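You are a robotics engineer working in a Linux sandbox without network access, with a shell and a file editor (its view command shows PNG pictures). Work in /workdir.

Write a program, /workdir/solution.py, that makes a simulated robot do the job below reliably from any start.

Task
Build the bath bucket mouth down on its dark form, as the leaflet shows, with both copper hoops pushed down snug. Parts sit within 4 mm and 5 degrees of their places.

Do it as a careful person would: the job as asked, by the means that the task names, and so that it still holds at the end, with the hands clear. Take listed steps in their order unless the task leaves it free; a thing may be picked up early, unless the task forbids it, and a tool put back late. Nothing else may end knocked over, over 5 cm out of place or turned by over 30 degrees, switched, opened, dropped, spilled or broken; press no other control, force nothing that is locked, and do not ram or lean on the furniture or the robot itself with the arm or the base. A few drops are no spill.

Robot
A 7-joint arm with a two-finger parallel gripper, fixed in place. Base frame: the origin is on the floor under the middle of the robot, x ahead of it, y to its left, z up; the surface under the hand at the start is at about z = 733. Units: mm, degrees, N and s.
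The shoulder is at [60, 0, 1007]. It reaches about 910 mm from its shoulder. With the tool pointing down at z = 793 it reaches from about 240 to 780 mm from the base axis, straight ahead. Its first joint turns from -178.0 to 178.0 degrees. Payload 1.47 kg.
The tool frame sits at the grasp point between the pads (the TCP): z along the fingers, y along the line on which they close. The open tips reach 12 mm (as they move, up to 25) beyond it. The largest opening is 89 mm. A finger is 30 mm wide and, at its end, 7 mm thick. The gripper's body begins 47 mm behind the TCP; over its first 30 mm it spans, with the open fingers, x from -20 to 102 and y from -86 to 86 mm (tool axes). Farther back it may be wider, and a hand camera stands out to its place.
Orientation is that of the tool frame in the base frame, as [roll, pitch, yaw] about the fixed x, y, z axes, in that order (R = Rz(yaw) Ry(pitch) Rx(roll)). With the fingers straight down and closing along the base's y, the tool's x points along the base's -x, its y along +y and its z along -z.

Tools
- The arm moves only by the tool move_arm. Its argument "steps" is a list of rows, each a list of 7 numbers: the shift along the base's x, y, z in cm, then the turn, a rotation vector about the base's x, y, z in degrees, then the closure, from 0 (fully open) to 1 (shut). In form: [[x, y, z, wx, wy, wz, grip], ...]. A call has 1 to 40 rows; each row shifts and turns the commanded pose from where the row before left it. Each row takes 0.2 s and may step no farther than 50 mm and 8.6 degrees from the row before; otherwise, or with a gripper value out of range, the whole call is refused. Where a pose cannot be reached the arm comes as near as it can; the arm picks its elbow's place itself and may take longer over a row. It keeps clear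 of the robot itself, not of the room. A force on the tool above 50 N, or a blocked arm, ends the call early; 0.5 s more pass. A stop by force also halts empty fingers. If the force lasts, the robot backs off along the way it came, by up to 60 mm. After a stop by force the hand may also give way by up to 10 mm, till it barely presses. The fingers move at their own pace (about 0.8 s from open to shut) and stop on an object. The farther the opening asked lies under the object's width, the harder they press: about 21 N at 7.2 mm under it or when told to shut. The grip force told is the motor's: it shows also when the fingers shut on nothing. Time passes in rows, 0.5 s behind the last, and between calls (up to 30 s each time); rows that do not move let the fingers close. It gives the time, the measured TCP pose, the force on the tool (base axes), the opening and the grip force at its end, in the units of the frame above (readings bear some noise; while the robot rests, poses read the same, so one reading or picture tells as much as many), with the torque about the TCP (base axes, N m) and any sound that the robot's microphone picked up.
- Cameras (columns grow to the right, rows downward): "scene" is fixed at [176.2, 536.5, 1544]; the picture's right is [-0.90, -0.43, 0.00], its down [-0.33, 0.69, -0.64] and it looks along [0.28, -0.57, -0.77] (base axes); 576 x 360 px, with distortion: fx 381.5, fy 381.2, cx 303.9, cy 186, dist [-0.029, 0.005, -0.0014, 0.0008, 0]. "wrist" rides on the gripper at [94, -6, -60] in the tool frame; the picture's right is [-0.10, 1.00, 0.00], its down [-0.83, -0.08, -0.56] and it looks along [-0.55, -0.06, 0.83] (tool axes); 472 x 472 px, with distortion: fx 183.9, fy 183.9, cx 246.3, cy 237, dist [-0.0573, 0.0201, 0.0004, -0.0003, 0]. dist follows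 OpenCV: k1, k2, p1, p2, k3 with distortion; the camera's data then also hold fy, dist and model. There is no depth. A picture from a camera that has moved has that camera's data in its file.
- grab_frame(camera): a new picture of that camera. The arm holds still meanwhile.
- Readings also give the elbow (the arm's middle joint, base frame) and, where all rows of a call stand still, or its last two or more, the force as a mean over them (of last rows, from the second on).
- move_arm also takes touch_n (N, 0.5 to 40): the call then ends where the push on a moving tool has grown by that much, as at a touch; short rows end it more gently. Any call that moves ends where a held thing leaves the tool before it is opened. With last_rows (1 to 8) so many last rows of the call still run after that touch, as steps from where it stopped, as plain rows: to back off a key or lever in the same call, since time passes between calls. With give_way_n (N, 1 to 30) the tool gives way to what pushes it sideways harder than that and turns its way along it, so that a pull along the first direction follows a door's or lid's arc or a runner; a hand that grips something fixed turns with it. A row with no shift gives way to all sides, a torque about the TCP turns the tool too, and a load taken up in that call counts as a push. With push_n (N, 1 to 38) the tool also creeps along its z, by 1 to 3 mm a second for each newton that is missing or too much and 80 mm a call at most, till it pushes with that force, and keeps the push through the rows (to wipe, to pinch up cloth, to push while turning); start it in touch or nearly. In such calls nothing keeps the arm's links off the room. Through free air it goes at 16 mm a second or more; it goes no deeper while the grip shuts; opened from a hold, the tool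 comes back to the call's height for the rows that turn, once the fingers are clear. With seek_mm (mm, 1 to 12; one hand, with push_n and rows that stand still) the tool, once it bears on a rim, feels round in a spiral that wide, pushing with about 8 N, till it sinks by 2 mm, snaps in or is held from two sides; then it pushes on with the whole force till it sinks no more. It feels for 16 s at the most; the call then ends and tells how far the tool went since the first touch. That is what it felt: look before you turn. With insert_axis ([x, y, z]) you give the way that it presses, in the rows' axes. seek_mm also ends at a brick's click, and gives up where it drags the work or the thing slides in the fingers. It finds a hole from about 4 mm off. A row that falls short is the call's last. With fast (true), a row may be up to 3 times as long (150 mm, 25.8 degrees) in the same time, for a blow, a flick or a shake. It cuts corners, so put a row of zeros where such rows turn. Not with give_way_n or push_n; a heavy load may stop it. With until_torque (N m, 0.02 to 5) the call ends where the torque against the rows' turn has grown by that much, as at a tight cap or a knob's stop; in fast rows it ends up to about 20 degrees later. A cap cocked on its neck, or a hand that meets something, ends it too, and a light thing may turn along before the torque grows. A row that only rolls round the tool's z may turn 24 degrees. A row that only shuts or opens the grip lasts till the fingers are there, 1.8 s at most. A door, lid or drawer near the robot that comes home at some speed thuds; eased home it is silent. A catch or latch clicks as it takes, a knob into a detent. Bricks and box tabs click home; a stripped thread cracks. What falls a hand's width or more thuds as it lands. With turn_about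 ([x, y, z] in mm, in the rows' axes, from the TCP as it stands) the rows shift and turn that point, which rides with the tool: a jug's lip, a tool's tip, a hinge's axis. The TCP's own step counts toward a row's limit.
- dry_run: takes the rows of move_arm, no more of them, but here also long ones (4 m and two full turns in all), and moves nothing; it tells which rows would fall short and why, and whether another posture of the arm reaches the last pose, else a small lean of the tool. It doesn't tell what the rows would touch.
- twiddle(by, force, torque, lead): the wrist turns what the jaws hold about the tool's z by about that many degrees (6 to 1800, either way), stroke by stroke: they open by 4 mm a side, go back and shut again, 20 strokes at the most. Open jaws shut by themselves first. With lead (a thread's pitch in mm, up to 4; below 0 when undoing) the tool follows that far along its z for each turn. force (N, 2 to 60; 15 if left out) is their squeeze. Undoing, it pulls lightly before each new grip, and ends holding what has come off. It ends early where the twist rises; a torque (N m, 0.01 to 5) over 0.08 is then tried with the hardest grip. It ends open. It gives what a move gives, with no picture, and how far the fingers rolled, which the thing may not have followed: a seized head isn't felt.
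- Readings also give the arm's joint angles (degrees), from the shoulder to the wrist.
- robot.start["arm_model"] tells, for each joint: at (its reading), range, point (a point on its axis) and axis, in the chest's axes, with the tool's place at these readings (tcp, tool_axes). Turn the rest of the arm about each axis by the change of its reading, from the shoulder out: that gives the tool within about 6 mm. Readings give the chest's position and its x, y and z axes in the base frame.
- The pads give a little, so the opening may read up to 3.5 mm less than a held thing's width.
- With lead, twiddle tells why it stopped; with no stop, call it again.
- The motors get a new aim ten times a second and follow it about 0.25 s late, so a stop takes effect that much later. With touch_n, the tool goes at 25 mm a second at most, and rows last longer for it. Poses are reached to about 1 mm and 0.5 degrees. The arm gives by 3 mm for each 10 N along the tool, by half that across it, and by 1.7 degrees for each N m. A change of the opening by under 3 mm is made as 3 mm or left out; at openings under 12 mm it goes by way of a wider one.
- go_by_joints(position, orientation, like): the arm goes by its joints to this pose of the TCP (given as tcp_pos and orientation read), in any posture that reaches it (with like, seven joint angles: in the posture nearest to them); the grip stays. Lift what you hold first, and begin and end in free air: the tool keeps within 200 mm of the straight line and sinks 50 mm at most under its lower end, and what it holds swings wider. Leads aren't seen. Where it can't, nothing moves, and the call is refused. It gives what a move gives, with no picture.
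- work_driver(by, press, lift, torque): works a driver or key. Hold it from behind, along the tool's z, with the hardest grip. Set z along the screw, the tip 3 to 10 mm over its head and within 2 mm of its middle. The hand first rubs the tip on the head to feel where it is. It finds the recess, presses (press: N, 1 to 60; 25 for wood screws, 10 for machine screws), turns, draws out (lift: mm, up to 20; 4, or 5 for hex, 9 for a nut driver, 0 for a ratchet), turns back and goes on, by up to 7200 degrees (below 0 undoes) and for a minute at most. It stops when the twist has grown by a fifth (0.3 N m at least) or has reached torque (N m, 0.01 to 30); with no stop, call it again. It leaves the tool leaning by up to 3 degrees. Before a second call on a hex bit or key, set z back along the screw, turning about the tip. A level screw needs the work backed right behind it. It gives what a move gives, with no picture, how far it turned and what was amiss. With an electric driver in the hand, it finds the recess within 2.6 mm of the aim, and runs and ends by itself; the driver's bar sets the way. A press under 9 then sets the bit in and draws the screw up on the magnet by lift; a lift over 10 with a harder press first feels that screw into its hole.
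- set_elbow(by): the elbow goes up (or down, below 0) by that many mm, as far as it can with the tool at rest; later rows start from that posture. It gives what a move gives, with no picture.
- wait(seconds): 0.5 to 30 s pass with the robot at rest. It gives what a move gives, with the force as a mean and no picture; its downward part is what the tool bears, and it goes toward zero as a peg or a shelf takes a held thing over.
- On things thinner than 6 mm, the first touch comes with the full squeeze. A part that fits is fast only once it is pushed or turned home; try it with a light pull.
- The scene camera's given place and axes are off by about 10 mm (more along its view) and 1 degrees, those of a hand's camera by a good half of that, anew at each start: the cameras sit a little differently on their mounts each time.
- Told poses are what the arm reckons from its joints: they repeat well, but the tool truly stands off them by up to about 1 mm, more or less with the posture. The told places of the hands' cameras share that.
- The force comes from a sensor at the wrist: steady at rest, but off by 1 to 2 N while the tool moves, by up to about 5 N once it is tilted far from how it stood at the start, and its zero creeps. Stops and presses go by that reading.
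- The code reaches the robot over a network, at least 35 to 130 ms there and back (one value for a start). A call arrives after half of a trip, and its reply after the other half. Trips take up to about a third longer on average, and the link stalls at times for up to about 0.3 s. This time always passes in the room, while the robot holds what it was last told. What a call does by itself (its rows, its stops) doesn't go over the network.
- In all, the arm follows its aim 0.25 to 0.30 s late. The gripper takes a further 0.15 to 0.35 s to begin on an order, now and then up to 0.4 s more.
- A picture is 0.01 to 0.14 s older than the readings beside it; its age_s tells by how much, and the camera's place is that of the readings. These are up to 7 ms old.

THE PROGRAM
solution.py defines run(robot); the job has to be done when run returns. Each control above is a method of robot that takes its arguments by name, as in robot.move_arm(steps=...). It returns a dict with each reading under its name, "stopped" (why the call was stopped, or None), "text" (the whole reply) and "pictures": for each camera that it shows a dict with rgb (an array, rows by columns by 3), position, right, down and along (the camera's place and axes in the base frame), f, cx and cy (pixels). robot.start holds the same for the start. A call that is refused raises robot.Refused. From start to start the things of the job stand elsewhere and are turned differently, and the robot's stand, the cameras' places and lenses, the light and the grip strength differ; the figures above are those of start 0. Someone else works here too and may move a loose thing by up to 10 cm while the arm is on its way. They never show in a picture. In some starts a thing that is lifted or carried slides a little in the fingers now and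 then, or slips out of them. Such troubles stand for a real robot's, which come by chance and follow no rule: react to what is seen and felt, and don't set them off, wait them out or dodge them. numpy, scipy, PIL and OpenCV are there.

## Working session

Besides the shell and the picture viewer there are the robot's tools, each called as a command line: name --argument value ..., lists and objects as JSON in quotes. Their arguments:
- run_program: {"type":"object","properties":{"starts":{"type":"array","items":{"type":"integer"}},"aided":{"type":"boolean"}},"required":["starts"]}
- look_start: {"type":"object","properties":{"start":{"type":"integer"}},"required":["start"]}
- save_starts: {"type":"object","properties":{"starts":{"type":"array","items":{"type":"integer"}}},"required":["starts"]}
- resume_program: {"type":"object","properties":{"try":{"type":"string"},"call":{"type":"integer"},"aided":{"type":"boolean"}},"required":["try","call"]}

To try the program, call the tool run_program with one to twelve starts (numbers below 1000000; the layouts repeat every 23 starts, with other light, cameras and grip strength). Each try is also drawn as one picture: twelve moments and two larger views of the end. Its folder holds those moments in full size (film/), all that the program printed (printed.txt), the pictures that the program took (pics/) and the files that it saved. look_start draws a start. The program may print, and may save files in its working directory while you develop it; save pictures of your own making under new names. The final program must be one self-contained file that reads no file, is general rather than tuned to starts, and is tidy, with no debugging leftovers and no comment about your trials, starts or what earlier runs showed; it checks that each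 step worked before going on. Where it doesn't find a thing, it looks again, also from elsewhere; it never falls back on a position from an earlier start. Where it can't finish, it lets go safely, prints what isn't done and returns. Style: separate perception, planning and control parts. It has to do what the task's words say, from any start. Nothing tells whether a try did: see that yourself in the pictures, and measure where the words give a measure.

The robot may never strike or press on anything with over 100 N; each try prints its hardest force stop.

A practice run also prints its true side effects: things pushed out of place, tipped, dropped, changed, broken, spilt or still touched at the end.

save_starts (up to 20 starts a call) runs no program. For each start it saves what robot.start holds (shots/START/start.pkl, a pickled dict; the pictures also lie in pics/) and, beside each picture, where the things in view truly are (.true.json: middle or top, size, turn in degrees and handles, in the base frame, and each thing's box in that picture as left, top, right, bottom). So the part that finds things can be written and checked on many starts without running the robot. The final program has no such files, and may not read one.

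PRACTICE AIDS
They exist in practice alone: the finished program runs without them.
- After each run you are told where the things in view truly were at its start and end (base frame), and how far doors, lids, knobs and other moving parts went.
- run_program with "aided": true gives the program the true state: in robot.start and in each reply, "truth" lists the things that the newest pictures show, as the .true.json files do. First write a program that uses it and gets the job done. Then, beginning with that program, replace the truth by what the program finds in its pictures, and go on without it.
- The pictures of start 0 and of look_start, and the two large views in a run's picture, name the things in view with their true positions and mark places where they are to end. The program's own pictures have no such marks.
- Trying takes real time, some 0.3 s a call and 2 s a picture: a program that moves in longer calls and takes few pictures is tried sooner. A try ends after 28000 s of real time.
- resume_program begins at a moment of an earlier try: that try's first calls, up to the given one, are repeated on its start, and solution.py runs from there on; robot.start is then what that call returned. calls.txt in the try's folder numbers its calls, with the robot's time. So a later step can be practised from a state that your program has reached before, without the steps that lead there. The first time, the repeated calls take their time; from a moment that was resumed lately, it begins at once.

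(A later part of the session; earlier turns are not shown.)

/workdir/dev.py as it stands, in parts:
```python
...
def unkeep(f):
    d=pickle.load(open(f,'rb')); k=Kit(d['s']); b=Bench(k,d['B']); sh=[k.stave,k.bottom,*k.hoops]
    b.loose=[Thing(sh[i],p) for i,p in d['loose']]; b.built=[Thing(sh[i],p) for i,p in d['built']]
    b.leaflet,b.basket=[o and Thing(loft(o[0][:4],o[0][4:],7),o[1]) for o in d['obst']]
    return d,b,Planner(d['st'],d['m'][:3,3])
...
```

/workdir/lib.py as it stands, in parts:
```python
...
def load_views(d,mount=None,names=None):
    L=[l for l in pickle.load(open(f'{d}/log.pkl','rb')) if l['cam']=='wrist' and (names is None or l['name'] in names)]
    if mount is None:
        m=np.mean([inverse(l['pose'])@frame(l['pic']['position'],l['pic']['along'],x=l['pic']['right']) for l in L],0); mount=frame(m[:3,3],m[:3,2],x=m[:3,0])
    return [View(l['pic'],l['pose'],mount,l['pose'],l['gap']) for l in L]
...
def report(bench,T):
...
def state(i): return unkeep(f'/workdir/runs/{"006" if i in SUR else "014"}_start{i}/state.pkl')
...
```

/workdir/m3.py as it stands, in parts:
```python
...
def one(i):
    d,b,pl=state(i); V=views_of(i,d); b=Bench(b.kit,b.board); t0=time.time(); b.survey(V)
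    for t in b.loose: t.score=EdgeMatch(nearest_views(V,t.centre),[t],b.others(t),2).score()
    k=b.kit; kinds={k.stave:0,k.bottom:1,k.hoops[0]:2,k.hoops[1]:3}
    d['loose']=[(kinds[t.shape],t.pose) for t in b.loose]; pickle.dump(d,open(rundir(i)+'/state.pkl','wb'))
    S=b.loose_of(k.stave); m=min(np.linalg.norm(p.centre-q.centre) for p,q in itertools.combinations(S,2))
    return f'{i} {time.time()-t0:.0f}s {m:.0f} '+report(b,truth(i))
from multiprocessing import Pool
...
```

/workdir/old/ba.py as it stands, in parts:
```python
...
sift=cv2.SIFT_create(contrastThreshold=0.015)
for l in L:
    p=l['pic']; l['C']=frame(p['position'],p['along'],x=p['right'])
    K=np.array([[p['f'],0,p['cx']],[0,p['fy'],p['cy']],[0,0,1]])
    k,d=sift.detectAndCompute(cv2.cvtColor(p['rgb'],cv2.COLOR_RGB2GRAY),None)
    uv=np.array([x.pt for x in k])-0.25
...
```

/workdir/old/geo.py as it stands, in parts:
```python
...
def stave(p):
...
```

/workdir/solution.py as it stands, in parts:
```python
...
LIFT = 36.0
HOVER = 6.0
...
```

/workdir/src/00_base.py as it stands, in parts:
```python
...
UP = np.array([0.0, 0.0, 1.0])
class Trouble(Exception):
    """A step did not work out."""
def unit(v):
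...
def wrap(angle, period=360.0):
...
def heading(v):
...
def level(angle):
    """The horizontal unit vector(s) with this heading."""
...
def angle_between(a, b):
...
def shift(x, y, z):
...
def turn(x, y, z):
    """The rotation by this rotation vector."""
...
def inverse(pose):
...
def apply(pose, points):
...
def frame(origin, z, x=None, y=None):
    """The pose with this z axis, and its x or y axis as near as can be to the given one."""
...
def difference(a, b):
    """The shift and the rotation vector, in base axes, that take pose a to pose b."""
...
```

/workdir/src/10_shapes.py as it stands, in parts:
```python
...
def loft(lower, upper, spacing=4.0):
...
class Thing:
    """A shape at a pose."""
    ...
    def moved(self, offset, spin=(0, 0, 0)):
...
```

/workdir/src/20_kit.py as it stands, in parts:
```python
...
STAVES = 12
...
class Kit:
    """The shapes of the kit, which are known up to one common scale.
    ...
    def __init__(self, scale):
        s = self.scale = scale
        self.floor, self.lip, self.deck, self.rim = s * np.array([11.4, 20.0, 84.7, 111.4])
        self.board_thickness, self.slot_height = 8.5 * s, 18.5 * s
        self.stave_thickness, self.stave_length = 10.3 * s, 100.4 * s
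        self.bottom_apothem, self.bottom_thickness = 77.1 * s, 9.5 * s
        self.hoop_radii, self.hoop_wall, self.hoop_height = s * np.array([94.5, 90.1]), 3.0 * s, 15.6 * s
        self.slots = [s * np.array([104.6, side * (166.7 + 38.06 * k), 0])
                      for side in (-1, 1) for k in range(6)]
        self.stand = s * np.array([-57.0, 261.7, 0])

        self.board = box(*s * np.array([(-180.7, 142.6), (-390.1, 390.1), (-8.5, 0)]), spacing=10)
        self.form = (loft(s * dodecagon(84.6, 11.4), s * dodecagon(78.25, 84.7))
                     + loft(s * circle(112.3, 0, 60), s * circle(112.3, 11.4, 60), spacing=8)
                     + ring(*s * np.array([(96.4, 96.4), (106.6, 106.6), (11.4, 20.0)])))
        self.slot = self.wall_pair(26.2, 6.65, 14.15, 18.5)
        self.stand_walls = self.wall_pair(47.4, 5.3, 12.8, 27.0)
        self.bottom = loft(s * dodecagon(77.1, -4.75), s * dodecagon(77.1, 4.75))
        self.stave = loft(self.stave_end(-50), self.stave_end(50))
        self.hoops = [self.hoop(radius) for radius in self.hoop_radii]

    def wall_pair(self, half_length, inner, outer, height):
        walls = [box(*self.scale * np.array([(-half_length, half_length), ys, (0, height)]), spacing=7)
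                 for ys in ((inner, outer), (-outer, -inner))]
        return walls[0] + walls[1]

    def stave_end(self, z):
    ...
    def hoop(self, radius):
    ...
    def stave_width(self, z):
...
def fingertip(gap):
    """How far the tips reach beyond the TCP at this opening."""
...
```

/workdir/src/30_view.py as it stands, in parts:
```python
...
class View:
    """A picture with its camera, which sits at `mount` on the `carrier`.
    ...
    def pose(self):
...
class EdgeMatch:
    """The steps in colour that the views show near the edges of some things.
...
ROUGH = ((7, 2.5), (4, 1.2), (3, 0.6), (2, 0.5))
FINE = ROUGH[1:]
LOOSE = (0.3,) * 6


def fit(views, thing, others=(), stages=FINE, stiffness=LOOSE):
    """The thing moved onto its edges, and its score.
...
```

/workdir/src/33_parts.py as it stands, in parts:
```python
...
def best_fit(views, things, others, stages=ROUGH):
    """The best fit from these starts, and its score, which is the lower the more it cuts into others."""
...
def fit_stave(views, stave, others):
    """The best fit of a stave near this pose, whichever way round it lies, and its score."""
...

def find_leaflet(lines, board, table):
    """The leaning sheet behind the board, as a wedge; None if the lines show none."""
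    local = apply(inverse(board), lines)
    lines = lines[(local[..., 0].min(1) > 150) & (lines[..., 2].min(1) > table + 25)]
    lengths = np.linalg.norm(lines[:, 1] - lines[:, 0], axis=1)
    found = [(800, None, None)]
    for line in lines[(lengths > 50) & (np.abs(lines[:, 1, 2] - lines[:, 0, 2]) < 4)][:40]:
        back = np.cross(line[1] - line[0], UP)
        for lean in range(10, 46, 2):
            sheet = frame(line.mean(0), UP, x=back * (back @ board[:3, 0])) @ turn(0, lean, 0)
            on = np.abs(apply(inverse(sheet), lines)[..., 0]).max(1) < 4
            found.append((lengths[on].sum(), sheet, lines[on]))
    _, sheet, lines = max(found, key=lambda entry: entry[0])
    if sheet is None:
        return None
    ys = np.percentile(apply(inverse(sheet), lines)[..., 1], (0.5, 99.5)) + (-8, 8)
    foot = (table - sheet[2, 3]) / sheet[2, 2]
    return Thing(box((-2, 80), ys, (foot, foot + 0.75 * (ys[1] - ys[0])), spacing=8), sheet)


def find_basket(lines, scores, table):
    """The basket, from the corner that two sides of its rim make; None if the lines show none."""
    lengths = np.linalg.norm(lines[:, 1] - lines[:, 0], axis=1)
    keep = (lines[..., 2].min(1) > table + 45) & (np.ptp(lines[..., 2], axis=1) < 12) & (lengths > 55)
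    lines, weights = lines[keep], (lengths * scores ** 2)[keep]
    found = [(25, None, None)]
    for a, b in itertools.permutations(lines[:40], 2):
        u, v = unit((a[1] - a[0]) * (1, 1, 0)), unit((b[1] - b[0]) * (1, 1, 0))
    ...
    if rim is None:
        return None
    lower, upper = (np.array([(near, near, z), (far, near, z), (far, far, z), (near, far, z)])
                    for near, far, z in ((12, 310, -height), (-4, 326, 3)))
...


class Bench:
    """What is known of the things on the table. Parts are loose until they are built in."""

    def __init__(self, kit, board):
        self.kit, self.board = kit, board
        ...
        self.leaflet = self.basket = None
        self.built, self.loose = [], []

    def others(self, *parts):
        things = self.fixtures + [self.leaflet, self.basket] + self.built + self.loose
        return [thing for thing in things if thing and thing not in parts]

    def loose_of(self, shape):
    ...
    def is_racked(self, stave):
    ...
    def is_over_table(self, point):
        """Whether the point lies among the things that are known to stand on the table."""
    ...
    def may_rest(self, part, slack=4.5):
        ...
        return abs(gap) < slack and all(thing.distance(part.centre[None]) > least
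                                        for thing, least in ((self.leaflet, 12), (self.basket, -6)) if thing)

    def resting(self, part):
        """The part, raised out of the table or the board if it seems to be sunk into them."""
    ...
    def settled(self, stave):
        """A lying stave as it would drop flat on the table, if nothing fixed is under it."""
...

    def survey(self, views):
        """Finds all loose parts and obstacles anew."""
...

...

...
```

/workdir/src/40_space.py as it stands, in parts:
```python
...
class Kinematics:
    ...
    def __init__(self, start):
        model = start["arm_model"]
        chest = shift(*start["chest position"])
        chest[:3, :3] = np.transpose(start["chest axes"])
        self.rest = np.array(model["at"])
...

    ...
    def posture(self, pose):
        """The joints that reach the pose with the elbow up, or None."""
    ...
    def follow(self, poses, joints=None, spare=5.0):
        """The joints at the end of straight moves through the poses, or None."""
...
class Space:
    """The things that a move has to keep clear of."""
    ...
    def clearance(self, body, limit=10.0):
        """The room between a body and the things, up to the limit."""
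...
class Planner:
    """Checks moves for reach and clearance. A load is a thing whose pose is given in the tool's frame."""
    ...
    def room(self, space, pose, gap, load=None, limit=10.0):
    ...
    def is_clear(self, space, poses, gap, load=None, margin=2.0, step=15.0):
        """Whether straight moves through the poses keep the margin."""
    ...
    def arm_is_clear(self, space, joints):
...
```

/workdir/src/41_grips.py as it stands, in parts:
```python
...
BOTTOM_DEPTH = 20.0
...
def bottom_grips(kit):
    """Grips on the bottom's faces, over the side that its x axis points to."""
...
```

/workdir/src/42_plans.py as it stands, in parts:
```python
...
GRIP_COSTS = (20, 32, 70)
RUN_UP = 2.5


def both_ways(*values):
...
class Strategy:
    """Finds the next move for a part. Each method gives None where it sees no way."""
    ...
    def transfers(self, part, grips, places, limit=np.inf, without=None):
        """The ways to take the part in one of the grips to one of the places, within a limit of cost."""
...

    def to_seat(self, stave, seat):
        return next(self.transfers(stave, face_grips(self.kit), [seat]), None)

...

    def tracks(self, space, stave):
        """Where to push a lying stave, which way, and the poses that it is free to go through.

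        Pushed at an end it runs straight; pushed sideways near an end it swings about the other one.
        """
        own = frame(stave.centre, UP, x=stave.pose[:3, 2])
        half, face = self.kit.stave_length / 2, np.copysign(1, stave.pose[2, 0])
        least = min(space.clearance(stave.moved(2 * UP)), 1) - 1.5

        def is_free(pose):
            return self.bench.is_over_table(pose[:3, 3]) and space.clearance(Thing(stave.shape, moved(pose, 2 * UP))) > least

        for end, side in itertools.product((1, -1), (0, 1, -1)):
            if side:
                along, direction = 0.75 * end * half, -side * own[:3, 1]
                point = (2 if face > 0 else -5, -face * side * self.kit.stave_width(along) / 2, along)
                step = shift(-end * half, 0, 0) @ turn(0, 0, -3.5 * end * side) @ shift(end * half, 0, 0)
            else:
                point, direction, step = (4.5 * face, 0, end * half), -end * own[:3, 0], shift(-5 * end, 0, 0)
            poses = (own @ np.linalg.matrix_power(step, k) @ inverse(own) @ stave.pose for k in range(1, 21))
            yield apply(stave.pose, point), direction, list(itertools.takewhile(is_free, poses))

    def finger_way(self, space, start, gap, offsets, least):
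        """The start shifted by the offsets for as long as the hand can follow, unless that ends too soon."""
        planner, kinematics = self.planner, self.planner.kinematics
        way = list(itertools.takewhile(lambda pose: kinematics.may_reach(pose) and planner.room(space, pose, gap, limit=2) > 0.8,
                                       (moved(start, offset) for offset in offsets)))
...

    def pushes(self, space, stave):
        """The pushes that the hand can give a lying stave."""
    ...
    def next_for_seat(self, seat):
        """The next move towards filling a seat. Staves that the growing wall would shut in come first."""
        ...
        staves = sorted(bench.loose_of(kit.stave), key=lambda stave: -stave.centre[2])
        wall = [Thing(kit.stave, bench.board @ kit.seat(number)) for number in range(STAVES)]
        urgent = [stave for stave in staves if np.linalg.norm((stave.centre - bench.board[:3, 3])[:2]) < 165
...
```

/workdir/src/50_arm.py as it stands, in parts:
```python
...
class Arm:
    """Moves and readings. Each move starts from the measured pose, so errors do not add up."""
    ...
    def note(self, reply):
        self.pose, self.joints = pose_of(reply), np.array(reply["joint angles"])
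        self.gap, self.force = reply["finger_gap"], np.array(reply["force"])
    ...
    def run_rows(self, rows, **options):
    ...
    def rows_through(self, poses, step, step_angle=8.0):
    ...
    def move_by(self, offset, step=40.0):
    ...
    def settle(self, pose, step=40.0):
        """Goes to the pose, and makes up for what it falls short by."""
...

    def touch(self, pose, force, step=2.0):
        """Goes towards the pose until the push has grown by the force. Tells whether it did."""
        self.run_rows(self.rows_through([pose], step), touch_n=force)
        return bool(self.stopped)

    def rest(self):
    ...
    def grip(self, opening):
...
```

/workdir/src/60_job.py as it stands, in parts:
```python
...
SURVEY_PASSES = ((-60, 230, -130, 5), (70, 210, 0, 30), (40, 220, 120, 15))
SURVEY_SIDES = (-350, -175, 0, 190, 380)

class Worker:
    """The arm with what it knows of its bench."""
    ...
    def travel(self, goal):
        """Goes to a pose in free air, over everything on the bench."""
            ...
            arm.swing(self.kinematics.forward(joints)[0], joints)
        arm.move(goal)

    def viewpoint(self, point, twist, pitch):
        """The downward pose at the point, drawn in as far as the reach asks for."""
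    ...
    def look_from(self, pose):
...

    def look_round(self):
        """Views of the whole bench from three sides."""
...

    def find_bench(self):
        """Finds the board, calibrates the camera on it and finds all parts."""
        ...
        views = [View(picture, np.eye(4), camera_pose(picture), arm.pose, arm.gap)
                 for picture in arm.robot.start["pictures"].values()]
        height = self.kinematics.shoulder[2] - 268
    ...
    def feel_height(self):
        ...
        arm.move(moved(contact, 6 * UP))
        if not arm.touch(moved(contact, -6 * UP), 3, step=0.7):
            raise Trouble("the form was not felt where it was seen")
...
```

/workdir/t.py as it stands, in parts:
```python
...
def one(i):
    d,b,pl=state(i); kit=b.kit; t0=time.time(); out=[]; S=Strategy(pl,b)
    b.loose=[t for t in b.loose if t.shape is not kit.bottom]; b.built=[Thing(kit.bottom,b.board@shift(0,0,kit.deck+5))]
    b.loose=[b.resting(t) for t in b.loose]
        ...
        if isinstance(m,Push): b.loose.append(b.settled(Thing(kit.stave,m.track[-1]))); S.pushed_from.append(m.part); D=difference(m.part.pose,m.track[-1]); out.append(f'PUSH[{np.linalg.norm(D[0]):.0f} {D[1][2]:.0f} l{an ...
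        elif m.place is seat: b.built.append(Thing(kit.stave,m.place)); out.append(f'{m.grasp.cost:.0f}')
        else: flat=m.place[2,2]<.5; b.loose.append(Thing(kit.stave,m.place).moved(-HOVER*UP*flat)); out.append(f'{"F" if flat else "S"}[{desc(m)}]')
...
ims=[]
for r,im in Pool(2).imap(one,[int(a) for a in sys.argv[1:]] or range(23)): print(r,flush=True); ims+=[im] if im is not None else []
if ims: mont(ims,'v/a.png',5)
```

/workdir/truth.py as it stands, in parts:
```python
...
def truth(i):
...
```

View /workdir/v/a.png

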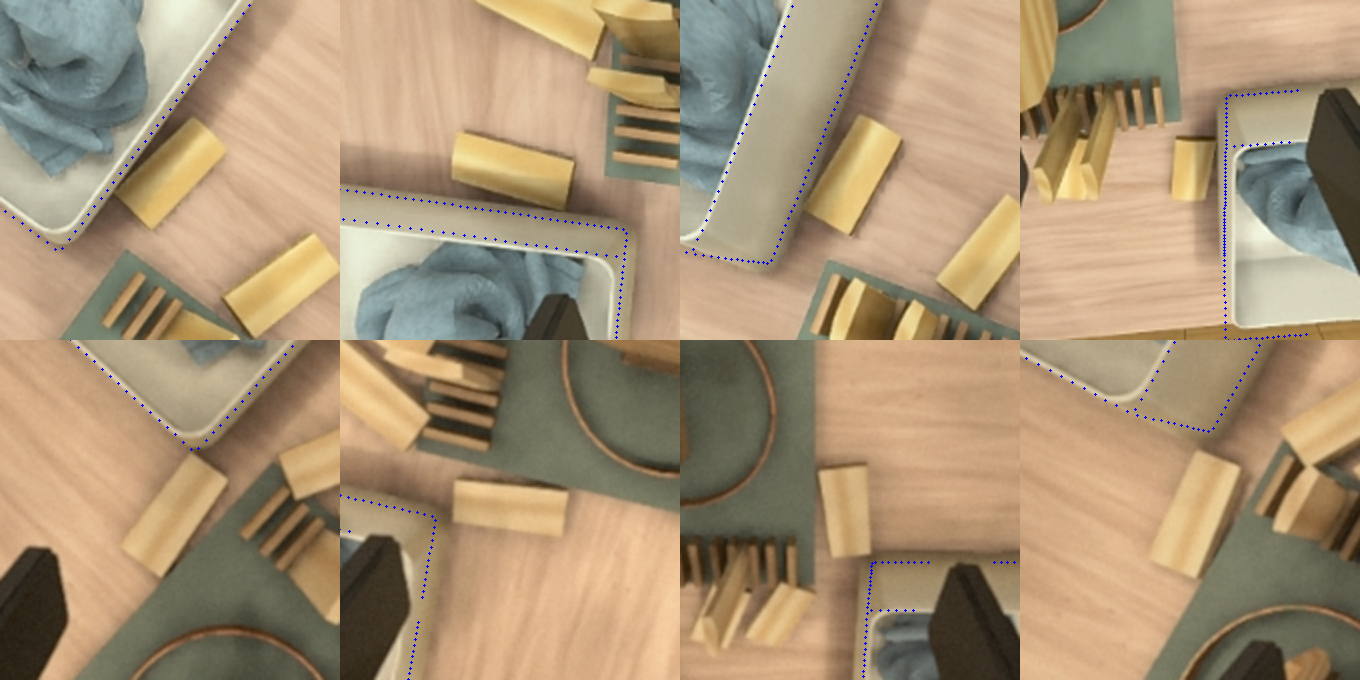

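```bash
cd /workdir && python - <<'E'
s=open('src/33_parts.py').read()
old=s[s.index("    lower, upper = (np.array([(near"):s.index("class Bench")]
s=s.replace(old,'''    outline = np.array([(-3, 10, 0), (10, -3, 0), (325, -3, 0), (325, 325, 0), (-3, 325, 0)])
    return Thing(loft(outline - height * UP, outline + 3 * UP, spacing=6), rim)


''').replace("(self.basket, -6))","(self.basket, 0))")
open('src/33_parts.py','w').write(s)
s=open('src/42_plans.py').read()
old=s[s.index("    def tracks("):s.index("    def finger_way(")]
s=s.replace(old,'''    def tracks(self, space, stave):
        """Where to push a lying stave, which way, and the poses that it is free to go through.

        The end that is pushed follows the finger, and the other one runs along the stave's length.
        """
        own = frame(stave.centre, UP, x=stave.pose[:3, 2])
        half, face = self.kit.stave_length / 2, np.copysign(1, stave.pose[2, 0])
        least = min(space.clearance(stave.moved(2 * UP)), 1) - 1.5

        def is_free(pose):
            part = Thing(stave.shape, moved(pose, 2 * UP))
            return self.bench.is_over_table(part.centre) and space.clearance(part) > least

        for end, slant in itertools.product((1, -1), (0, 90, -90, 45, -45)):
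            ahead, aside, _ = 5 * level(slant)
            step = (own @ shift(-end * (half + ahead), 0, 0) @ turn(0, 0, end * np.degrees(aside / half / 2))
                    @ shift(end * half, 0, 0) @ inverse(own))
            if abs(slant) == 90:
                along, direction = 0.75 * end * half, np.sign(slant) * own[:3, 1]
                point = (2 if face > 0 else -5, face * np.sign(slant) * self.kit.stave_width(along) / 2, along)
            else:
                point, direction = (4.5 * face, 0, end * half), -end * own[:3, 0]
            poses = (np.linalg.matrix_power(step, count) @ stave.pose for count in range(1, 21))
            yield apply(stave.pose, point), direction, list(itertools.takewhile(is_free, poses))

''')
open('src/42_plans.py','w').write(s)
s=open('dev.py').read()
s=s.replace("    b.leaflet,b.basket=[o and Thing(loft(o[0][:4],o[0][4:],7),o[1]) for o in d['obst']]","    b.leaflet,b.basket=[o and Thing(loft(*np.split(o[0],2),7),o[1]) for o in d['obst']]")
open('dev.py','w').write(s)
s=open('m3.py').read()
s=s.replace("for t in b.loose]; pickle","for t in b.loose]; d['obst']=[t and (t.shape.corners,t.pose) for t in (b.leaflet,b.basket)]; pickle").replace("'+report(b,truth(i))","'+report(b,truth(i))[:5]+f' {len(b.loose)}'").replace("print(r,flush=True)","print(r,end=' | ',flush=True)")
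open('m3.py','w').write(s)
E
python m3.py; python t.py 1 3 4 7 8 10 11 12 17 18 20 22
```

```text
0 42s 37 11/12 14 | 1 28s 38 12/12 15 | 2 29s 38 12/12 15 | 3 27s 37 12/12 15 | 4 31s 39 12/12 15 | 5 28s 38 12/12 15 | 6 29s 37 12/12 15 | 7 27s 37 12/12 15 | 8 27s 40 12/12 15 | 9 27s 37 12/12 15 | 10 39s 39 12/12 15 | 11 26s 39 12/12 15 | 12 27s 39 12/12 15 | 13 28s 38 12/12 15 | 14 28s 38 12/12 15 | 15 25s 37 12/12 15 | 16 26s 39 12/12 15 | 17 27s 37 12/12 15 | 18 27s 37 12/12 15 | 19 26s 39 12/12 15 | 20 27s 38 12/12 15 | 21 26s 37 12/12 15 | 22 26s 39 12/12 15 | 1 3s ........S[u 8] .S[d 8] .S[d 8] .F[d 0] S[d 8] .
3 6s ..........S[d 8] .PUSH[60 0 l10 g0] F[d 8] S[d 8] .
4 7s ..........F[u 25 b-45 r-4 o14] S[u 8] .PUSH[32 -15 l20 g0] F[u 7] S[u 8] .
7 7s ........S[d 10] .S[d 13] .F[d 19 b-14 r-4 o14] S[d 8] .PUSH[32 16 l34 g44] S[d 10] .
8 3s .........S[u 8] .S[d 13] .F[d 0] S[d 8] .
10 33s ......10 ...PUSH[30 -33 l34 g44] PUSH[47 -23 l20 g0] S[u 13] .PUSH[78 39 l20 g0] PUSH[48 55 l34 g0] F[u 7] S[u 8] .
11 7s ........S[d 6] .F[u 0] S[u 6] .F[u 3] S[u 6] .F[d 11] S[d 6] .
12 4s ...........PUSH[47 23 l20 g0] S[d 11] .
17 6s ..........F[d 5] S[d 10] .PUSH[100 0 l27 g0] S[d 10] .
18 19s ...10 .....F[d 6] S[d 10] .F[d 26 b-35 r4 o14] S[d 10] .PUSH[40 -0 l20 g0] PUSH[20 -23 l48 g44] F[d 9] S[d 10] .
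20 9s F[u 22 b-45 r0 o9] ........S[d 8] .S[u 6] .F[d 0] S[d 8] .PUSH[78 40 l34 g0] F[u 11] S[u 6] .
22 9s .........S[u 8] 10 S[d 10] 10 PUSH[16 -8 l10 g0] F[d 0] S[d 8] .
```

```bash
cd /workdir && python - <<'E'
s=open('src/20_kit.py').read()
s=s.replace('''        self.hoops = [self.hoop(radius) for radius in self.hoop_radii]
''','''        self.hoops = [self.hoop(radius) for radius in self.hoop_radii]

        self.places = {"the bottom": Thing(self.bottom, shift(0, 0, self.deck + self.bottom_thickness / 2))}
        self.places.update({f"stave {number + 1}": Thing(self.stave, self.seat(number)) for number in range(STAVES)})
        self.places["the large hoop"] = Thing(self.hoops[0], shift(0, 0, 40.0 * s))
        self.places["the small hoop"] = Thing(self.hoops[1], shift(0, 0, 88.0 * s))
''')
open('src/20_kit.py','w').write(s)
s=open('src/33_parts.py').read()
s=s.replace("self.built, self.loose = [], []","self.built, self.loose = {}, []\n        self.places = {name: Thing(part.shape, board @ part.pose) for name, part in kit.places.items()}").replace("+ self.built + self.loose","+ list(self.built.values()) + self.loose")
s=s.replace('''    def survey(self, views):''','''    def find_again(self, views, part, guesses=()):
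        """Corrects the pose of a loose part from new views, and gives the part as it is now."""
        others = self.others(part)
        found, score = fit(views, part, others, ROUGH, STEADY)
        nearby = [part.moved(way * axis) for way in (5, -5, 11, -11) for axis in part.pose[:3, :3].T]
        rival, better = best_fit(views, [part, *nearby, *guesses], others)
        if part.shape is self.kit.stave:
            rival, better = fit_stave(views, rival, others)
        if better > score + 0.07:
            found, score = rival, better
        if score < 0.45:
            raise Trouble("a part is not where it was")
        self.loose[self.loose.index(part)] = found = self.resting(found)
        return found

    def survey(self, views):''')
s=s.replace('''def find_leaflet(''','''def fit_load(view, load):
    """A held part as the view shows it, in the tool's frame, and its score. It may have slid between the pads."""
    tool, across = view.carrier, load.pose[1, :3] ** 2
    stiffness = np.r_[1 + 15 * across, 1 + 15 * (1 - across)]
    down, fits = unit(-tool[2, :3] * (1, 0, 1) + (0, 0, 0.1)), []
    for slide, spin in itertools.product((0, 4, 8), (0, 6, -6, 13, -13)):
        start = Thing(load.shape, tool @ shift(0, 0, 18) @ turn(0, spin, 0) @ shift(*slide * down - 18 * UP) @ load.pose)
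        found, score = fit([view], start, (), ROUGH, stiffness)
        fits.append((Thing(load.shape, inverse(tool) @ found.pose), score - 0.05 * bool(slide or spin)))
    return max(fits, key=lambda entry: entry[1])


def find_leaflet(''')
open('src/33_parts.py','w').write(s)
s=open('src/30_view.py').read()
s=s.replace("LOOSE = (0.3,) * 6\n","LOOSE, STEADY = (0.3,) * 6, (4.0,) * 6\n")
open('src/30_view.py','w').write(s)

s=open('src/50_arm.py').read()
s=s.replace('''    def touch(self, pose, force, step=2.0):
        """Goes towards the pose until the push has grown by the force. Tells whether it did."""
        self.run_rows(self.rows_through([pose], step), touch_n=force)
        return bool(self.stopped)
''','''    def touch(self, *poses, force, step=2.0):
        """Goes through the poses until the push has grown by the force. Tells how far short it stayed."""
        self.run_rows(self.rows_through(poses, step), touch_n=force)
        return float(np.linalg.norm(difference(self.pose, poses[-1])[0]))
''')
open('src/50_arm.py','w').write(s)

s=open('src/60_job.py').read()
s=s.replace("if not arm.touch(moved(contact, -6 * UP), 3, step=0.7):","if arm.touch(moved(contact, -7 * UP), force=3, step=0.7) < 1.5:")
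s=s.replace('''        arm.move(goal)

''','''        arm.move(goal, step=20)

''',1)
old=s[s.index("    def look_round(self"):s.index("    def find_bench")]
s=s.replace(old,'''    def look_round(self, point=None):
        """Views from three sides, of the whole bench or of the surroundings of a point."""
        views, board, sides = [], self.bench.board, SURVEY_SIDES
        if point is not None:
            sides = np.clip(apply(inverse(board), point)[1], -270, 300) + np.array([-90, 90])
        for x, height, twist, pitch in SURVEY_PASSES[::1 if self.arm.joints[6] < 0 else -1]:
            views += [self.look_from(self.viewpoint(apply(board, (x, y, height)), twist, pitch)) for y in sides]
            sides = sides[::-1]
        return views

    def look_closely(self, pose):
        """Views from beside a pose and from the pose itself, where the hand stays."""
        space, arm = Space(self.bench.others()), self.arm
        for back, aside in itertools.product((20, 50, 90), (45, -45)):
            way = [pose @ shift(0, aside, -back), pose @ shift(0, 0, -back), pose]
            if (self.planner.is_clear(space, way[:2], arm.gap, margin=8)
                    and self.planner.is_clear(space, way[1:], arm.gap, margin=0)
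                    and self.planner.arm_is_clear(space, self.kinematics.follow(way))):
                first = self.look_from(way[0])
                arm.move(*way[1:], step=20)
                return [first, arm.look()]
        return self.look_round(pose[:3, 3]) + [self.look_from(pose)]

''')
s=s.replace("class Worker:","class Scout:")
open('src/60_job.py','w').write(s)
s=open('src/42_plans.py').read()
s=s.replace('''    def to_seat(self''','''    def for_bottom(self, bottom):
        """Takes the bottom by its upper side and lays it on the form so far out that the lower finger has room."""
        poses = (bottom.pose @ turn(0, 0, spin) for spin in range(0, 360, 30))
        bottom.pose = max(poses, key=lambda pose: pose[2, 0])
        home = self.bench.places["the bottom"].pose
        places = [home @ turn(0, 0, spin) @ shift(OVERHANG, 0, 0) @ turn(flip, 0, 0)
                  for spin in range(0, 360, 30) for flip in (0, 180)]
        bearing = self.planner.kinematics.bearing(home[:3, 3])
        places.sort(key=lambda place: abs(abs(wrap(heading(-place[:3, 0]) - bearing)) - 65))
        return next(self.transfers(bottom, bottom_grips(self.kit), places), None)

    def again(self, move, part):
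        """The same transfer for the part as it has been seen since."""
        return next(self.transfers(part, [move.grasp.grip], [move.place]), None)

    def to_seat(self''').replace("RUN_UP = 2.5\n","RUN_UP = 2.5\nOVERHANG = BOTTOM_DEPTH + 5\n")
s=s.replace("wall = [Thing(kit.stave, bench.board @ kit.seat(number)) for number in range(STAVES)]","wall = [part for part in bench.places.values() if part.shape is kit.stave]")
open('src/42_plans.py','w').write(s)
E
git mv 2>/dev/null; mv src/60_job.py src/60_scout.py
cat > src/61_handler.py <<'E'
# ======================================================================================
# Control: handling parts
# ======================================================================================


class Handler(Scout):
    """Carries out transfers and pushes. `job` is the transfer of the part in the hand."""

    def __init__(self, robot):
        super().__init__(robot)
        self.strategy = self.job = self.just_seen = None

    def reach_in(self, pose):
        """Goes the last bit of the way to a part, and gives up if the fingers meet something."""
        start = self.arm.pose
        if self.arm.touch(pose, force=8, step=4) > 3:
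            self.arm.move(start, step=15)
            raise Trouble("the fingers met something on their way in")
        self.arm.move(pose)

    def pick(self, move):
        """Has a close look at the part, grips it and lifts it. Tells whether the plan still held."""
        arm = self.arm
        arm.grip(move.grasp.opening)
        if move.part is self.just_seen:
            self.travel(move.grasp.before)
        else:
            self.just_seen = self.bench.find_again(self.look_closely(move.grasp.before), move.part)
            before, move = arm.pose, self.strategy.again(move, self.just_seen)
            if move is None or max(map(np.linalg.norm, difference(before, move.grasp.before))) > 25:
                return False
            arm.opening = move.grasp.opening
            arm.move(move.grasp.before, step=15)
        self.just_seen = None
        self.reach_in(move.grasp.pose)
        self.bench.loose.remove(move.part)
        self.job, self.load = move, Thing(move.part.shape, inverse(move.grasp.pose) @ move.part.pose)
        arm.grip(0)
        self.check_grip()
        if arm.touch(moved(arm.pose, move.lift), force=15, step=5) > 5:
            raise Trouble("a part did not come free")
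        self.check_grip()
        return True

    def is_holding(self):
        width = self.job.grasp.grip.width
        return self.arm.gap > max(width - 5, width / 3)

    def check_grip(self):
        if not self.is_holding():
            raise Trouble("the part is not between the fingers")
        if self.arm.gap > self.job.grasp.grip.width + 4:
            raise Trouble("the fingers hold something other than was meant")

    def check_load(self):
        """Looks how the part sits in the hand by now."""
        self.check_grip()
        load, score = fit_load(self.arm.look(), self.load)
        if score < 0.35:
            raise Trouble("the part in the hand is not seen where it should be")
        self.load = load

    def tool_for(self, place, offset=(0, 0, 0)):
        return moved(place @ inverse(self.load.pose), offset)

    def bring_over(self, place, offset):
        """Carries the load to near its place, and makes sure that it can be set down as it sits in the hand."""
        self.travel(self.tool_for(place, offset))
        self.check_load()
        if self.planner.room(Space(self.bench.others()), self.tool_for(place), self.arm.gap) < 0:
            raise Trouble("the part has slid too far in the fingers")

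    def insert(self, place, depth, outward):
        """Lowers a stave's foot into a groove of this depth, coming from a little outward."""
        arm, across = self.arm, unit(place[:3, 0] * (1, 1, 0))
        self.bring_over(place, (depth + 25) * UP + 2 * outward * across)
        for error in (0, -1.2, 1.2, -2.4, 2.4):
            entry = self.tool_for(place, (depth + 3) * UP + error * across)
            arm.move(moved(entry, outward * across), step=8)
            arm.settle(entry, step=3)
            if arm.touch(moved(entry, -(depth + 4.5) * UP), force=5, step=1.5) < 5:
                self.check_grip()
                return
            arm.move(moved(entry, 4 * UP), step=8)
            self.check_load()
        raise Trouble("a stave's foot did not go into its groove")

    def release(self, spare=14):
        """Opens the fingers and draws them off the part. Gives the part as it was left."""
        arm = self.arm
        part = Thing(self.load.shape, arm.pose @ self.load.pose)
        arm.grip(self.job.grasp.grip.width + spare)
        self.job = self.load = None
        arm.move(arm.pose @ shift(0, 0, -30), step=10)
        return part

    def put_aside(self, move):
        """Stands a stave in a slot, or lays it flat."""
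        if move.place[2, 2] > 0.5:
            self.insert(move.place, self.bench.kit.slot_height, 0)
        else:
            self.bring_over(move.place, 30 * UP)
            self.arm.move(self.tool_for(move.place), step=10)
            self.arm.touch(self.tool_for(move.place, (1 - HOVER) * UP), force=3)
        self.bench.loose.append(self.release())

    def push(self, move):
        """Has a close look at a lying stave, pushes it if it is still there, and finds it again."""
        arm, bench, part = self.arm, self.bench, move.part
        arm.grip(move.opening)
        above = moved(move.way[0], LIFT * UP)
        if part is not self.just_seen:
            self.just_seen = bench.find_again(self.look_round(part.centre), part)
            return
        self.strategy.pushed_from.append(part)
        self.travel(above)
        self.reach_in(move.way[0])
        arm.touch(*move.way[1:], force=7, step=6)
        arm.move_by(RUN_UP * unit(difference(move.way[-1], move.way[-2])[0]))
        arm.touch(moved(arm.pose, 20 * UP), force=8, step=5)
        guesses = [bench.settled(Thing(part.shape, pose)).moved(0 * UP, spin * UP)
                   for pose in move.track[1::2] for spin in (0, 12, -12, 25, -25)]
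        self.just_seen = bench.find_again(self.look_round(guesses[-1].centre), part, guesses)

    def let_go(self):
        """Puts back what the hand holds, as far as it can, and opens the fingers."""
        if self.job and self.is_holding():
            home = self.job.grasp.pose
            if max(map(np.linalg.norm, difference(self.arm.pose, home))) > LIFT + 5:
                self.travel(moved(home, self.job.lift))
            self.arm.touch(home, force=5, step=3)
            self.release(self.job.grasp.opening - self.job.grasp.grip.width)
        self.job = self.load = self.just_seen = None


E
cat > src/62_builder.py <<'E'
# ======================================================================================
# Control: the job
# ======================================================================================

MOST_TROUBLES = 4


class Builder(Handler):
    """Goes through the steps of the leaflet."""

    def loose_part(self, name):
        parts = self.bench.loose_of(self.bench.places[name].shape)
        if not parts:
            raise Trouble(f"{name} is not in sight")
        return parts[0]

    def confirm(self, name, views):
        """Counts a part as built in if the views show it in its place."""
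        place = self.bench.places[name]
        found, score = fit(views, place, self.bench.others(), ROUGH, STEADY)
        offset, spin = map(np.linalg.norm, difference(place.pose, found.pose))
        if score < 0.45 or offset > 3.5 or spin > 4.5:
            raise Trouble(f"{name} does not sit in its place")
        self.bench.built[name] = place

    def lay_bottom(self, name):
        arm, kit, home = self.arm, self.bench.kit, self.bench.places[name]
        move = self.strategy.for_bottom(self.loose_part(name))
        if move is None:
            raise Trouble("there is no way to grip the bottom")
        if not self.pick(move):
            return
        self.bring_over(move.place, 15 * UP)
        arm.settle(self.tool_for(move.place, UP), step=8)
        self.check_grip()
        self.release(10)
        arm.grip(0)
        inward = -move.place[:3, 0]
        pushed = frame(home.centre + 4 * UP - (kit.bottom_apothem + fingertip(0)) * inward, inward, y=arm.pose[:3, 1])
        arm.settle(moved(pushed, -(OVERHANG + 5) * inward))
        arm.move(pushed, step=4)
        arm.move_by(-30 * inward)
        self.confirm(name, self.look_round(home.centre))

    def stand_stave(self, name):
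        bench, seat = self.bench, self.bench.places[name].pose
        move = self.strategy.next_for_seat(seat)
        if move is None:
            raise Trouble("no stave that can be gripped is in sight")
        if isinstance(move, Push):
            self.push(move)
        elif self.pick(move):
            if move.place is not seat:
                self.put_aside(move)
                return
            foot = shift(0, 0, -bench.kit.stave_length / 2)
            self.insert(seat @ foot @ shift(-0.6, 0, 0) @ turn(0, 1, 0) @ inverse(foot), bench.kit.lip - bench.kit.floor, 6)
            self.release()
            self.confirm(name, [self.arm.look()])

    def fit_hoop(self, name):
        raise SystemError('hoop')

    def missing(self):
        return [name for name in self.bench.places if name not in self.bench.built]

    def take_stock(self):
        self.bench.survey(self.look_round())

    def step(self, name):
        kit = self.bench.kit
        steps = {kit.bottom: self.lay_bottom, kit.stave: self.stand_stave}
        steps.get(self.bench.places[name].shape, self.fit_hoop)(name)

    def build(self):
        self.strategy = Strategy(self.planner, self.bench)
        for attempt in range(MOST_TROUBLES):
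            try:
                if attempt:
                    self.let_go()
                    self.take_stock()
                while self.missing():
                    self.step(self.missing()[0])
                return
            except Trouble as trouble:
                print(f"Trouble: {trouble}")


E
cat > dev.py <<'E'
import pickle,os,traceback,time,glob
np.set_printoptions(precision=1,suppress=True,linewidth=200)
LOG=[]; CALLS=[0]; NOW=[0]
def say(*a):
    with open('trace.txt','a') as f: print(f'{CALLS[0]:4d} {NOW[0]:5.0f}',*[round(float(x),2) if isinstance(x,(float,np.floating)) else x for x in a],file=f)
def look(self,name=''):
    picture = self.robot.grab_frame(camera="wrist")["pictures"]["wrist"]
    LOG.append(dict(name=name,call=CALLS[0],cam='wrist',pic={k:v for k,v in picture.items() if k!='rgb'},pose=self.pose.copy(),gap=self.gap))
    return View(picture, self.pose, self.mount, self.pose, self.gap)
Arm.look=look
def eul(T): return Rotation.from_matrix(T[:3,:3]).as_euler('xyz',degrees=True)
def delta(A,B): D=inverse(A)@B; return f'{D[:3,3]} {eul(D)}'
class Counted:
    def __init__(s,r): s.r=r; s.start=r.start; s.Refused=r.Refused
    def __getattr__(s,n):
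        def f(**k):
            CALLS[0]+=1; o=getattr(s.r,n)(**k); NOW[0]=o.get('time_s',NOW[0])
            if o.get('stopped') and 'touch_n' not in k: say('STOP',o['stopped'],o['force'])
            if o.get('sound') or 'thud' in o.get('text',''): say('SOUND',o.get('sound'))
            return o
        return f
def keep(w,name):
    b=w.bench; k=b.kit; kinds={k.stave:0,k.bottom:1,k.hoops[0]:2,k.hoops[1]:3}
    st=getattr(w,'st',None) or {k:w.arm.robot.start[k] for k in ('arm_model','chest position','chest axes')}
    pickle.dump(dict(s=k.scale,B=b.board,m=w.arm.mount,st=st,opening=w.arm.opening,loose=[(kinds[t.shape],t.pose) for t in b.loose],built={n:t.pose for n,t in b.built.items()},
      obst=[t and (t.shape.corners,t.pose) for t in (b.leaflet,b.basket)],call=CALLS[0],joints=w.arm.joints),open(name,'wb'))
def unkeep(f):
    d=pickle.load(open(f,'rb')); k=Kit(d['s']); b=Bench(k,d['B']); sh=[k.stave,k.bottom,*k.hoops]
    b.loose=[Thing(sh[i],p) for i,p in d['loose']]; b.built={n:Thing(b.places[n].shape,p) for n,p in dict(d['built']).items()}
    b.leaflet,b.basket=[o and Thing(loft(*np.split(o[0],2),7),o[1]) for o in d['obst']]
    return d,b,Planner(d['st'],d['m'][:3,3])
def resume(robot):
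    q=np.array(robot.start['joint angles']) if 'joint angles' in robot.start else None; r=robot.r.wait(seconds=0.5)
    fs=sorted(glob.glob('/workdir/runs/*/s_*.pkl'))[::-1]
    f=min(fs,key=lambda f:np.abs(pickle.load(open(f,'rb'))['joints']-r['joint angles']).max().round(1))
    d,b,pl=unkeep(f); w=Builder.__new__(Builder); w.st=d['st']; CALLS[0]=d['call']+1; print('resumed',f[14:])
    a=w.arm=Arm.__new__(Arm); a.robot=robot; a.note(r); a.mount=d['m']; a.opening=d['opening']
    w.planner=pl; w.kinematics=pl.kinematics; w.bench=b; w.load=w.job=w.just_seen=None; w.strategy=Strategy(pl,b)
    return w
def spy(cls,name,after=None,before=None):
    g=globals(); old=getattr(cls,name) if cls else g[name]
    def new(*a,**k):
        if before: before(*a,**k)
        r=old(*a,**k)
        if after: after(r,*a,**k)
        return r
    setattr(cls,name,new) if cls else g.__setitem__(name,new)
def where(b,t): P=inverse(b.board)@(t.pose if hasattr(t,'pose') else t); return f'{P[:3,3].round().astype(int)} h{heading(P[:3,2]):.0f} x{P[2,0]:.1f} z{P[2,2]:.1f}'
def spies():
    spy(Builder,'step',before=lambda w,n:(keep(w,f's_{CALLS[0]:04d}.pkl'),say('STEP',n)))
    spy(Handler,'pick',lambda r,w,m:say(' picked',r,w.arm.gap,m.grasp.grip.width,w.arm.force),lambda w,m:say(' pick',where(w.bench,m.part),f'c{m.grasp.cost:.0f} ->',where(w.bench,m.place)))
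    spy(Handler,'push',None,lambda w,m:say(' push',where(w.bench,m.part),'->',where(w.bench,m.track[-1]),f'lean {angle_between(m.way[0][:3,2],-UP):.0f} g{m.opening}'))
    spy(Bench,'find_again',lambda r,b,V,t,*g:say('  seen',EdgeMatch(V,[r],b.others(r),2).score(),delta(t.pose,r.pose),where(b,r)))
    spy(Bench,'survey',lambda r,b,V:say('survey',len(b.built),[where(b,t) for t in b.loose if not b.is_racked(t)],len(b.loose)))
    spy(None,'fit_load',lambda r,v,l:say('  load',r[1],delta(l.pose,r[0].pose)))
    spy(Arm,'touch',lambda r,a,*p,**k:(a.stopped or r>1) and say('  touch',k['force'],r,a.force,(a.stopped or '')[:30]))
    def conf(w,n,V):
        p=w.bench.places[n]; t,s=fit(V,p,w.bench.others(),ROUGH,STEADY); say('  confirm',s,delta(p.pose,t.pose))
    spy(Builder,'confirm',None,conf)
    spy(Trouble,'__init__',None,lambda s,m:say('TROUBLE',m))
def run(robot):
    robot=Counted(robot); spies()
    try:
        if robot.start.get('time_s',1)>0: w=resume(robot)
        else: w=Builder(robot); w.find_bench()
        main(w)
    except Exception as e: print('EXC',repr(e),[(f.name,f.lineno) for f in traceback.extract_tb(e.__traceback__)][-4:])
    finally: pickle.dump(LOG,open('log.pkl','wb'))
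def main(w):
    try: w.build()
    finally:
        print('missing',len(w.missing()))
        if not w.job: w.look_round(w.bench.board[:3,3])
E
sed -i 's/"""Carries out transfers/"""Carries out transfers/' src/61_handler.py
python - <<'E'
s=open('lib.py').read()
s=s.replace("    if mount is None:\n","    for l in L:\n        if 'rgb' not in l['pic']: l['pic']['rgb']=None\n    if mount is None:\n",0)
s+='''
def logged(run,lo,hi=None):
    """state and views of calls lo..hi of a run"""
    d=f'/workdir/runs/{run}'; L=pickle.load(open(d+'/log.pkl','rb')); P=sorted(glob.glob(d+'/pics/*_wrist.png'),key=lambda f:int(f.split('/')[-1].split('_')[0]))[-len(L):]
    S=sorted(glob.glob(d+'/s_*.pkl')); st,b,pl=unkeep(([f for f in S if int(f[-8:-4])<=lo] or S[:1])[-1]); V=[]
    for l,f in zip(L,P):
        if lo<=l['call']<=(hi or lo): l['pic']['rgb']=cv2.imread(f)[...,::-1].copy(); V.append(View(l['pic'],l['pose'],st['m'],l['pose'],l['gap'])); V[-1].call=l['call']
    return b,pl,V
'''
open('lib.py','w').write(s)
s=open('t.py').read()
s=s.replace("b.built=[Thing(kit.bottom,b.board@shift(0,0,kit.deck+5))]","b.built={0:b.places['the bottom']}").replace("b.built.append(Thing(kit.stave,m.place))","b.built[len(b.built)]=Thing(kit.stave,m.place)")
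s=s.replace("    b.loose=[t for t in b.loose if t.shape is not kit.bottom]","    m=S.for_bottom(b.loose_of(kit.bottom)[0]); out.append(f'B{heading(-(inverse(b.board)@m.place)[:3,0]):.0f}' if m else 'NOBOTTOM')\n    b.loose=[t for t in b.loose if t.shape is not kit.bottom]")
open('t.py','w').write(s)
E
cat > m2.py <<'E'
from lib import *
for i in range(23):
    d,b,pl=state(i); m=Strategy(pl,b).for_bottom(b.loose_of(b.kit.bottom)[0])
    print(i,m and (round(heading(-(inverse(b.board)@m.place)[:3,0])),pl.kinematics.posture(m.place@m.grasp.grip.local).round()))
E
python m2.py; ./build.sh dev.py
```

```text
0 (-90, array([  32.,   41.,    0.,  119.,  -57.,  101., -107.]))
1 (-60, array([ 48.,  40.,   0., 121., -68.,  97.,  73.]))
2 (60, array([-55.,  43.,   0., 116.,  62., 100., 108.]))
3 (60, array([-61.,  41.,   0., 118.,  61., 101., 108.]))
4 (-60, array([ 92.,  49.,   0., 103., -70., 100.,  64.]))
5 (-60, array([ 94.,  42.,   0., 115., -74.,  97.,  68.]))
6 (60, array([-63.,  40.,   0., 121.,  64.,  99., 107.]))
7 (-60, array([100.,  44.,   0., 112., -72.,  98.,  68.]))
8 (60, array([-60.,  35.,   0., 131.,  65.,  96., 103.]))
9 (-90, array([  39.,   41.,    0.,  118.,  -57.,  102., -108.]))
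10 (-60, array([ 90.,  46.,   0., 108., -71.,  99.,  65.]))
11 (-60, array([ 60.,  37.,   0., 124., -62.,  99.,  73.]))
12 (60, array([  0.,  39.,   0., 120.,  76.,  95., 110.]))
13 (60, array([  0.,  41.,   0., 117.,  74.,  96., 111.]))
14 (60, array([-63.,  40.,   0., 120.,  60., 101., 108.]))
15 (60, array([-63.,  39.,   0., 122.,  63.,  99., 106.]))
16 (-60, array([ 95.,  44.,   0., 112., -73.,  97.,  68.]))
17 (-60, array([ 98.,  46.,   0., 111., -72.,  98.,  68.]))
18 (-60, array([ 91.,  48.,   0., 104., -75.,  98.,  63.]))
19 (60, array([-57.,  42.,   0., 115.,  61., 102., 110.]))
20 (-60, array([ 60.,  40.,   0., 121., -67.,  98.,  73.]))
21 (-60, array([ 93.,  45.,   0., 110., -75.,  97.,  66.]))
22 (60, array([ -8.,  43.,   0., 115.,  70.,  98., 111.]))
1913 solution.py
```

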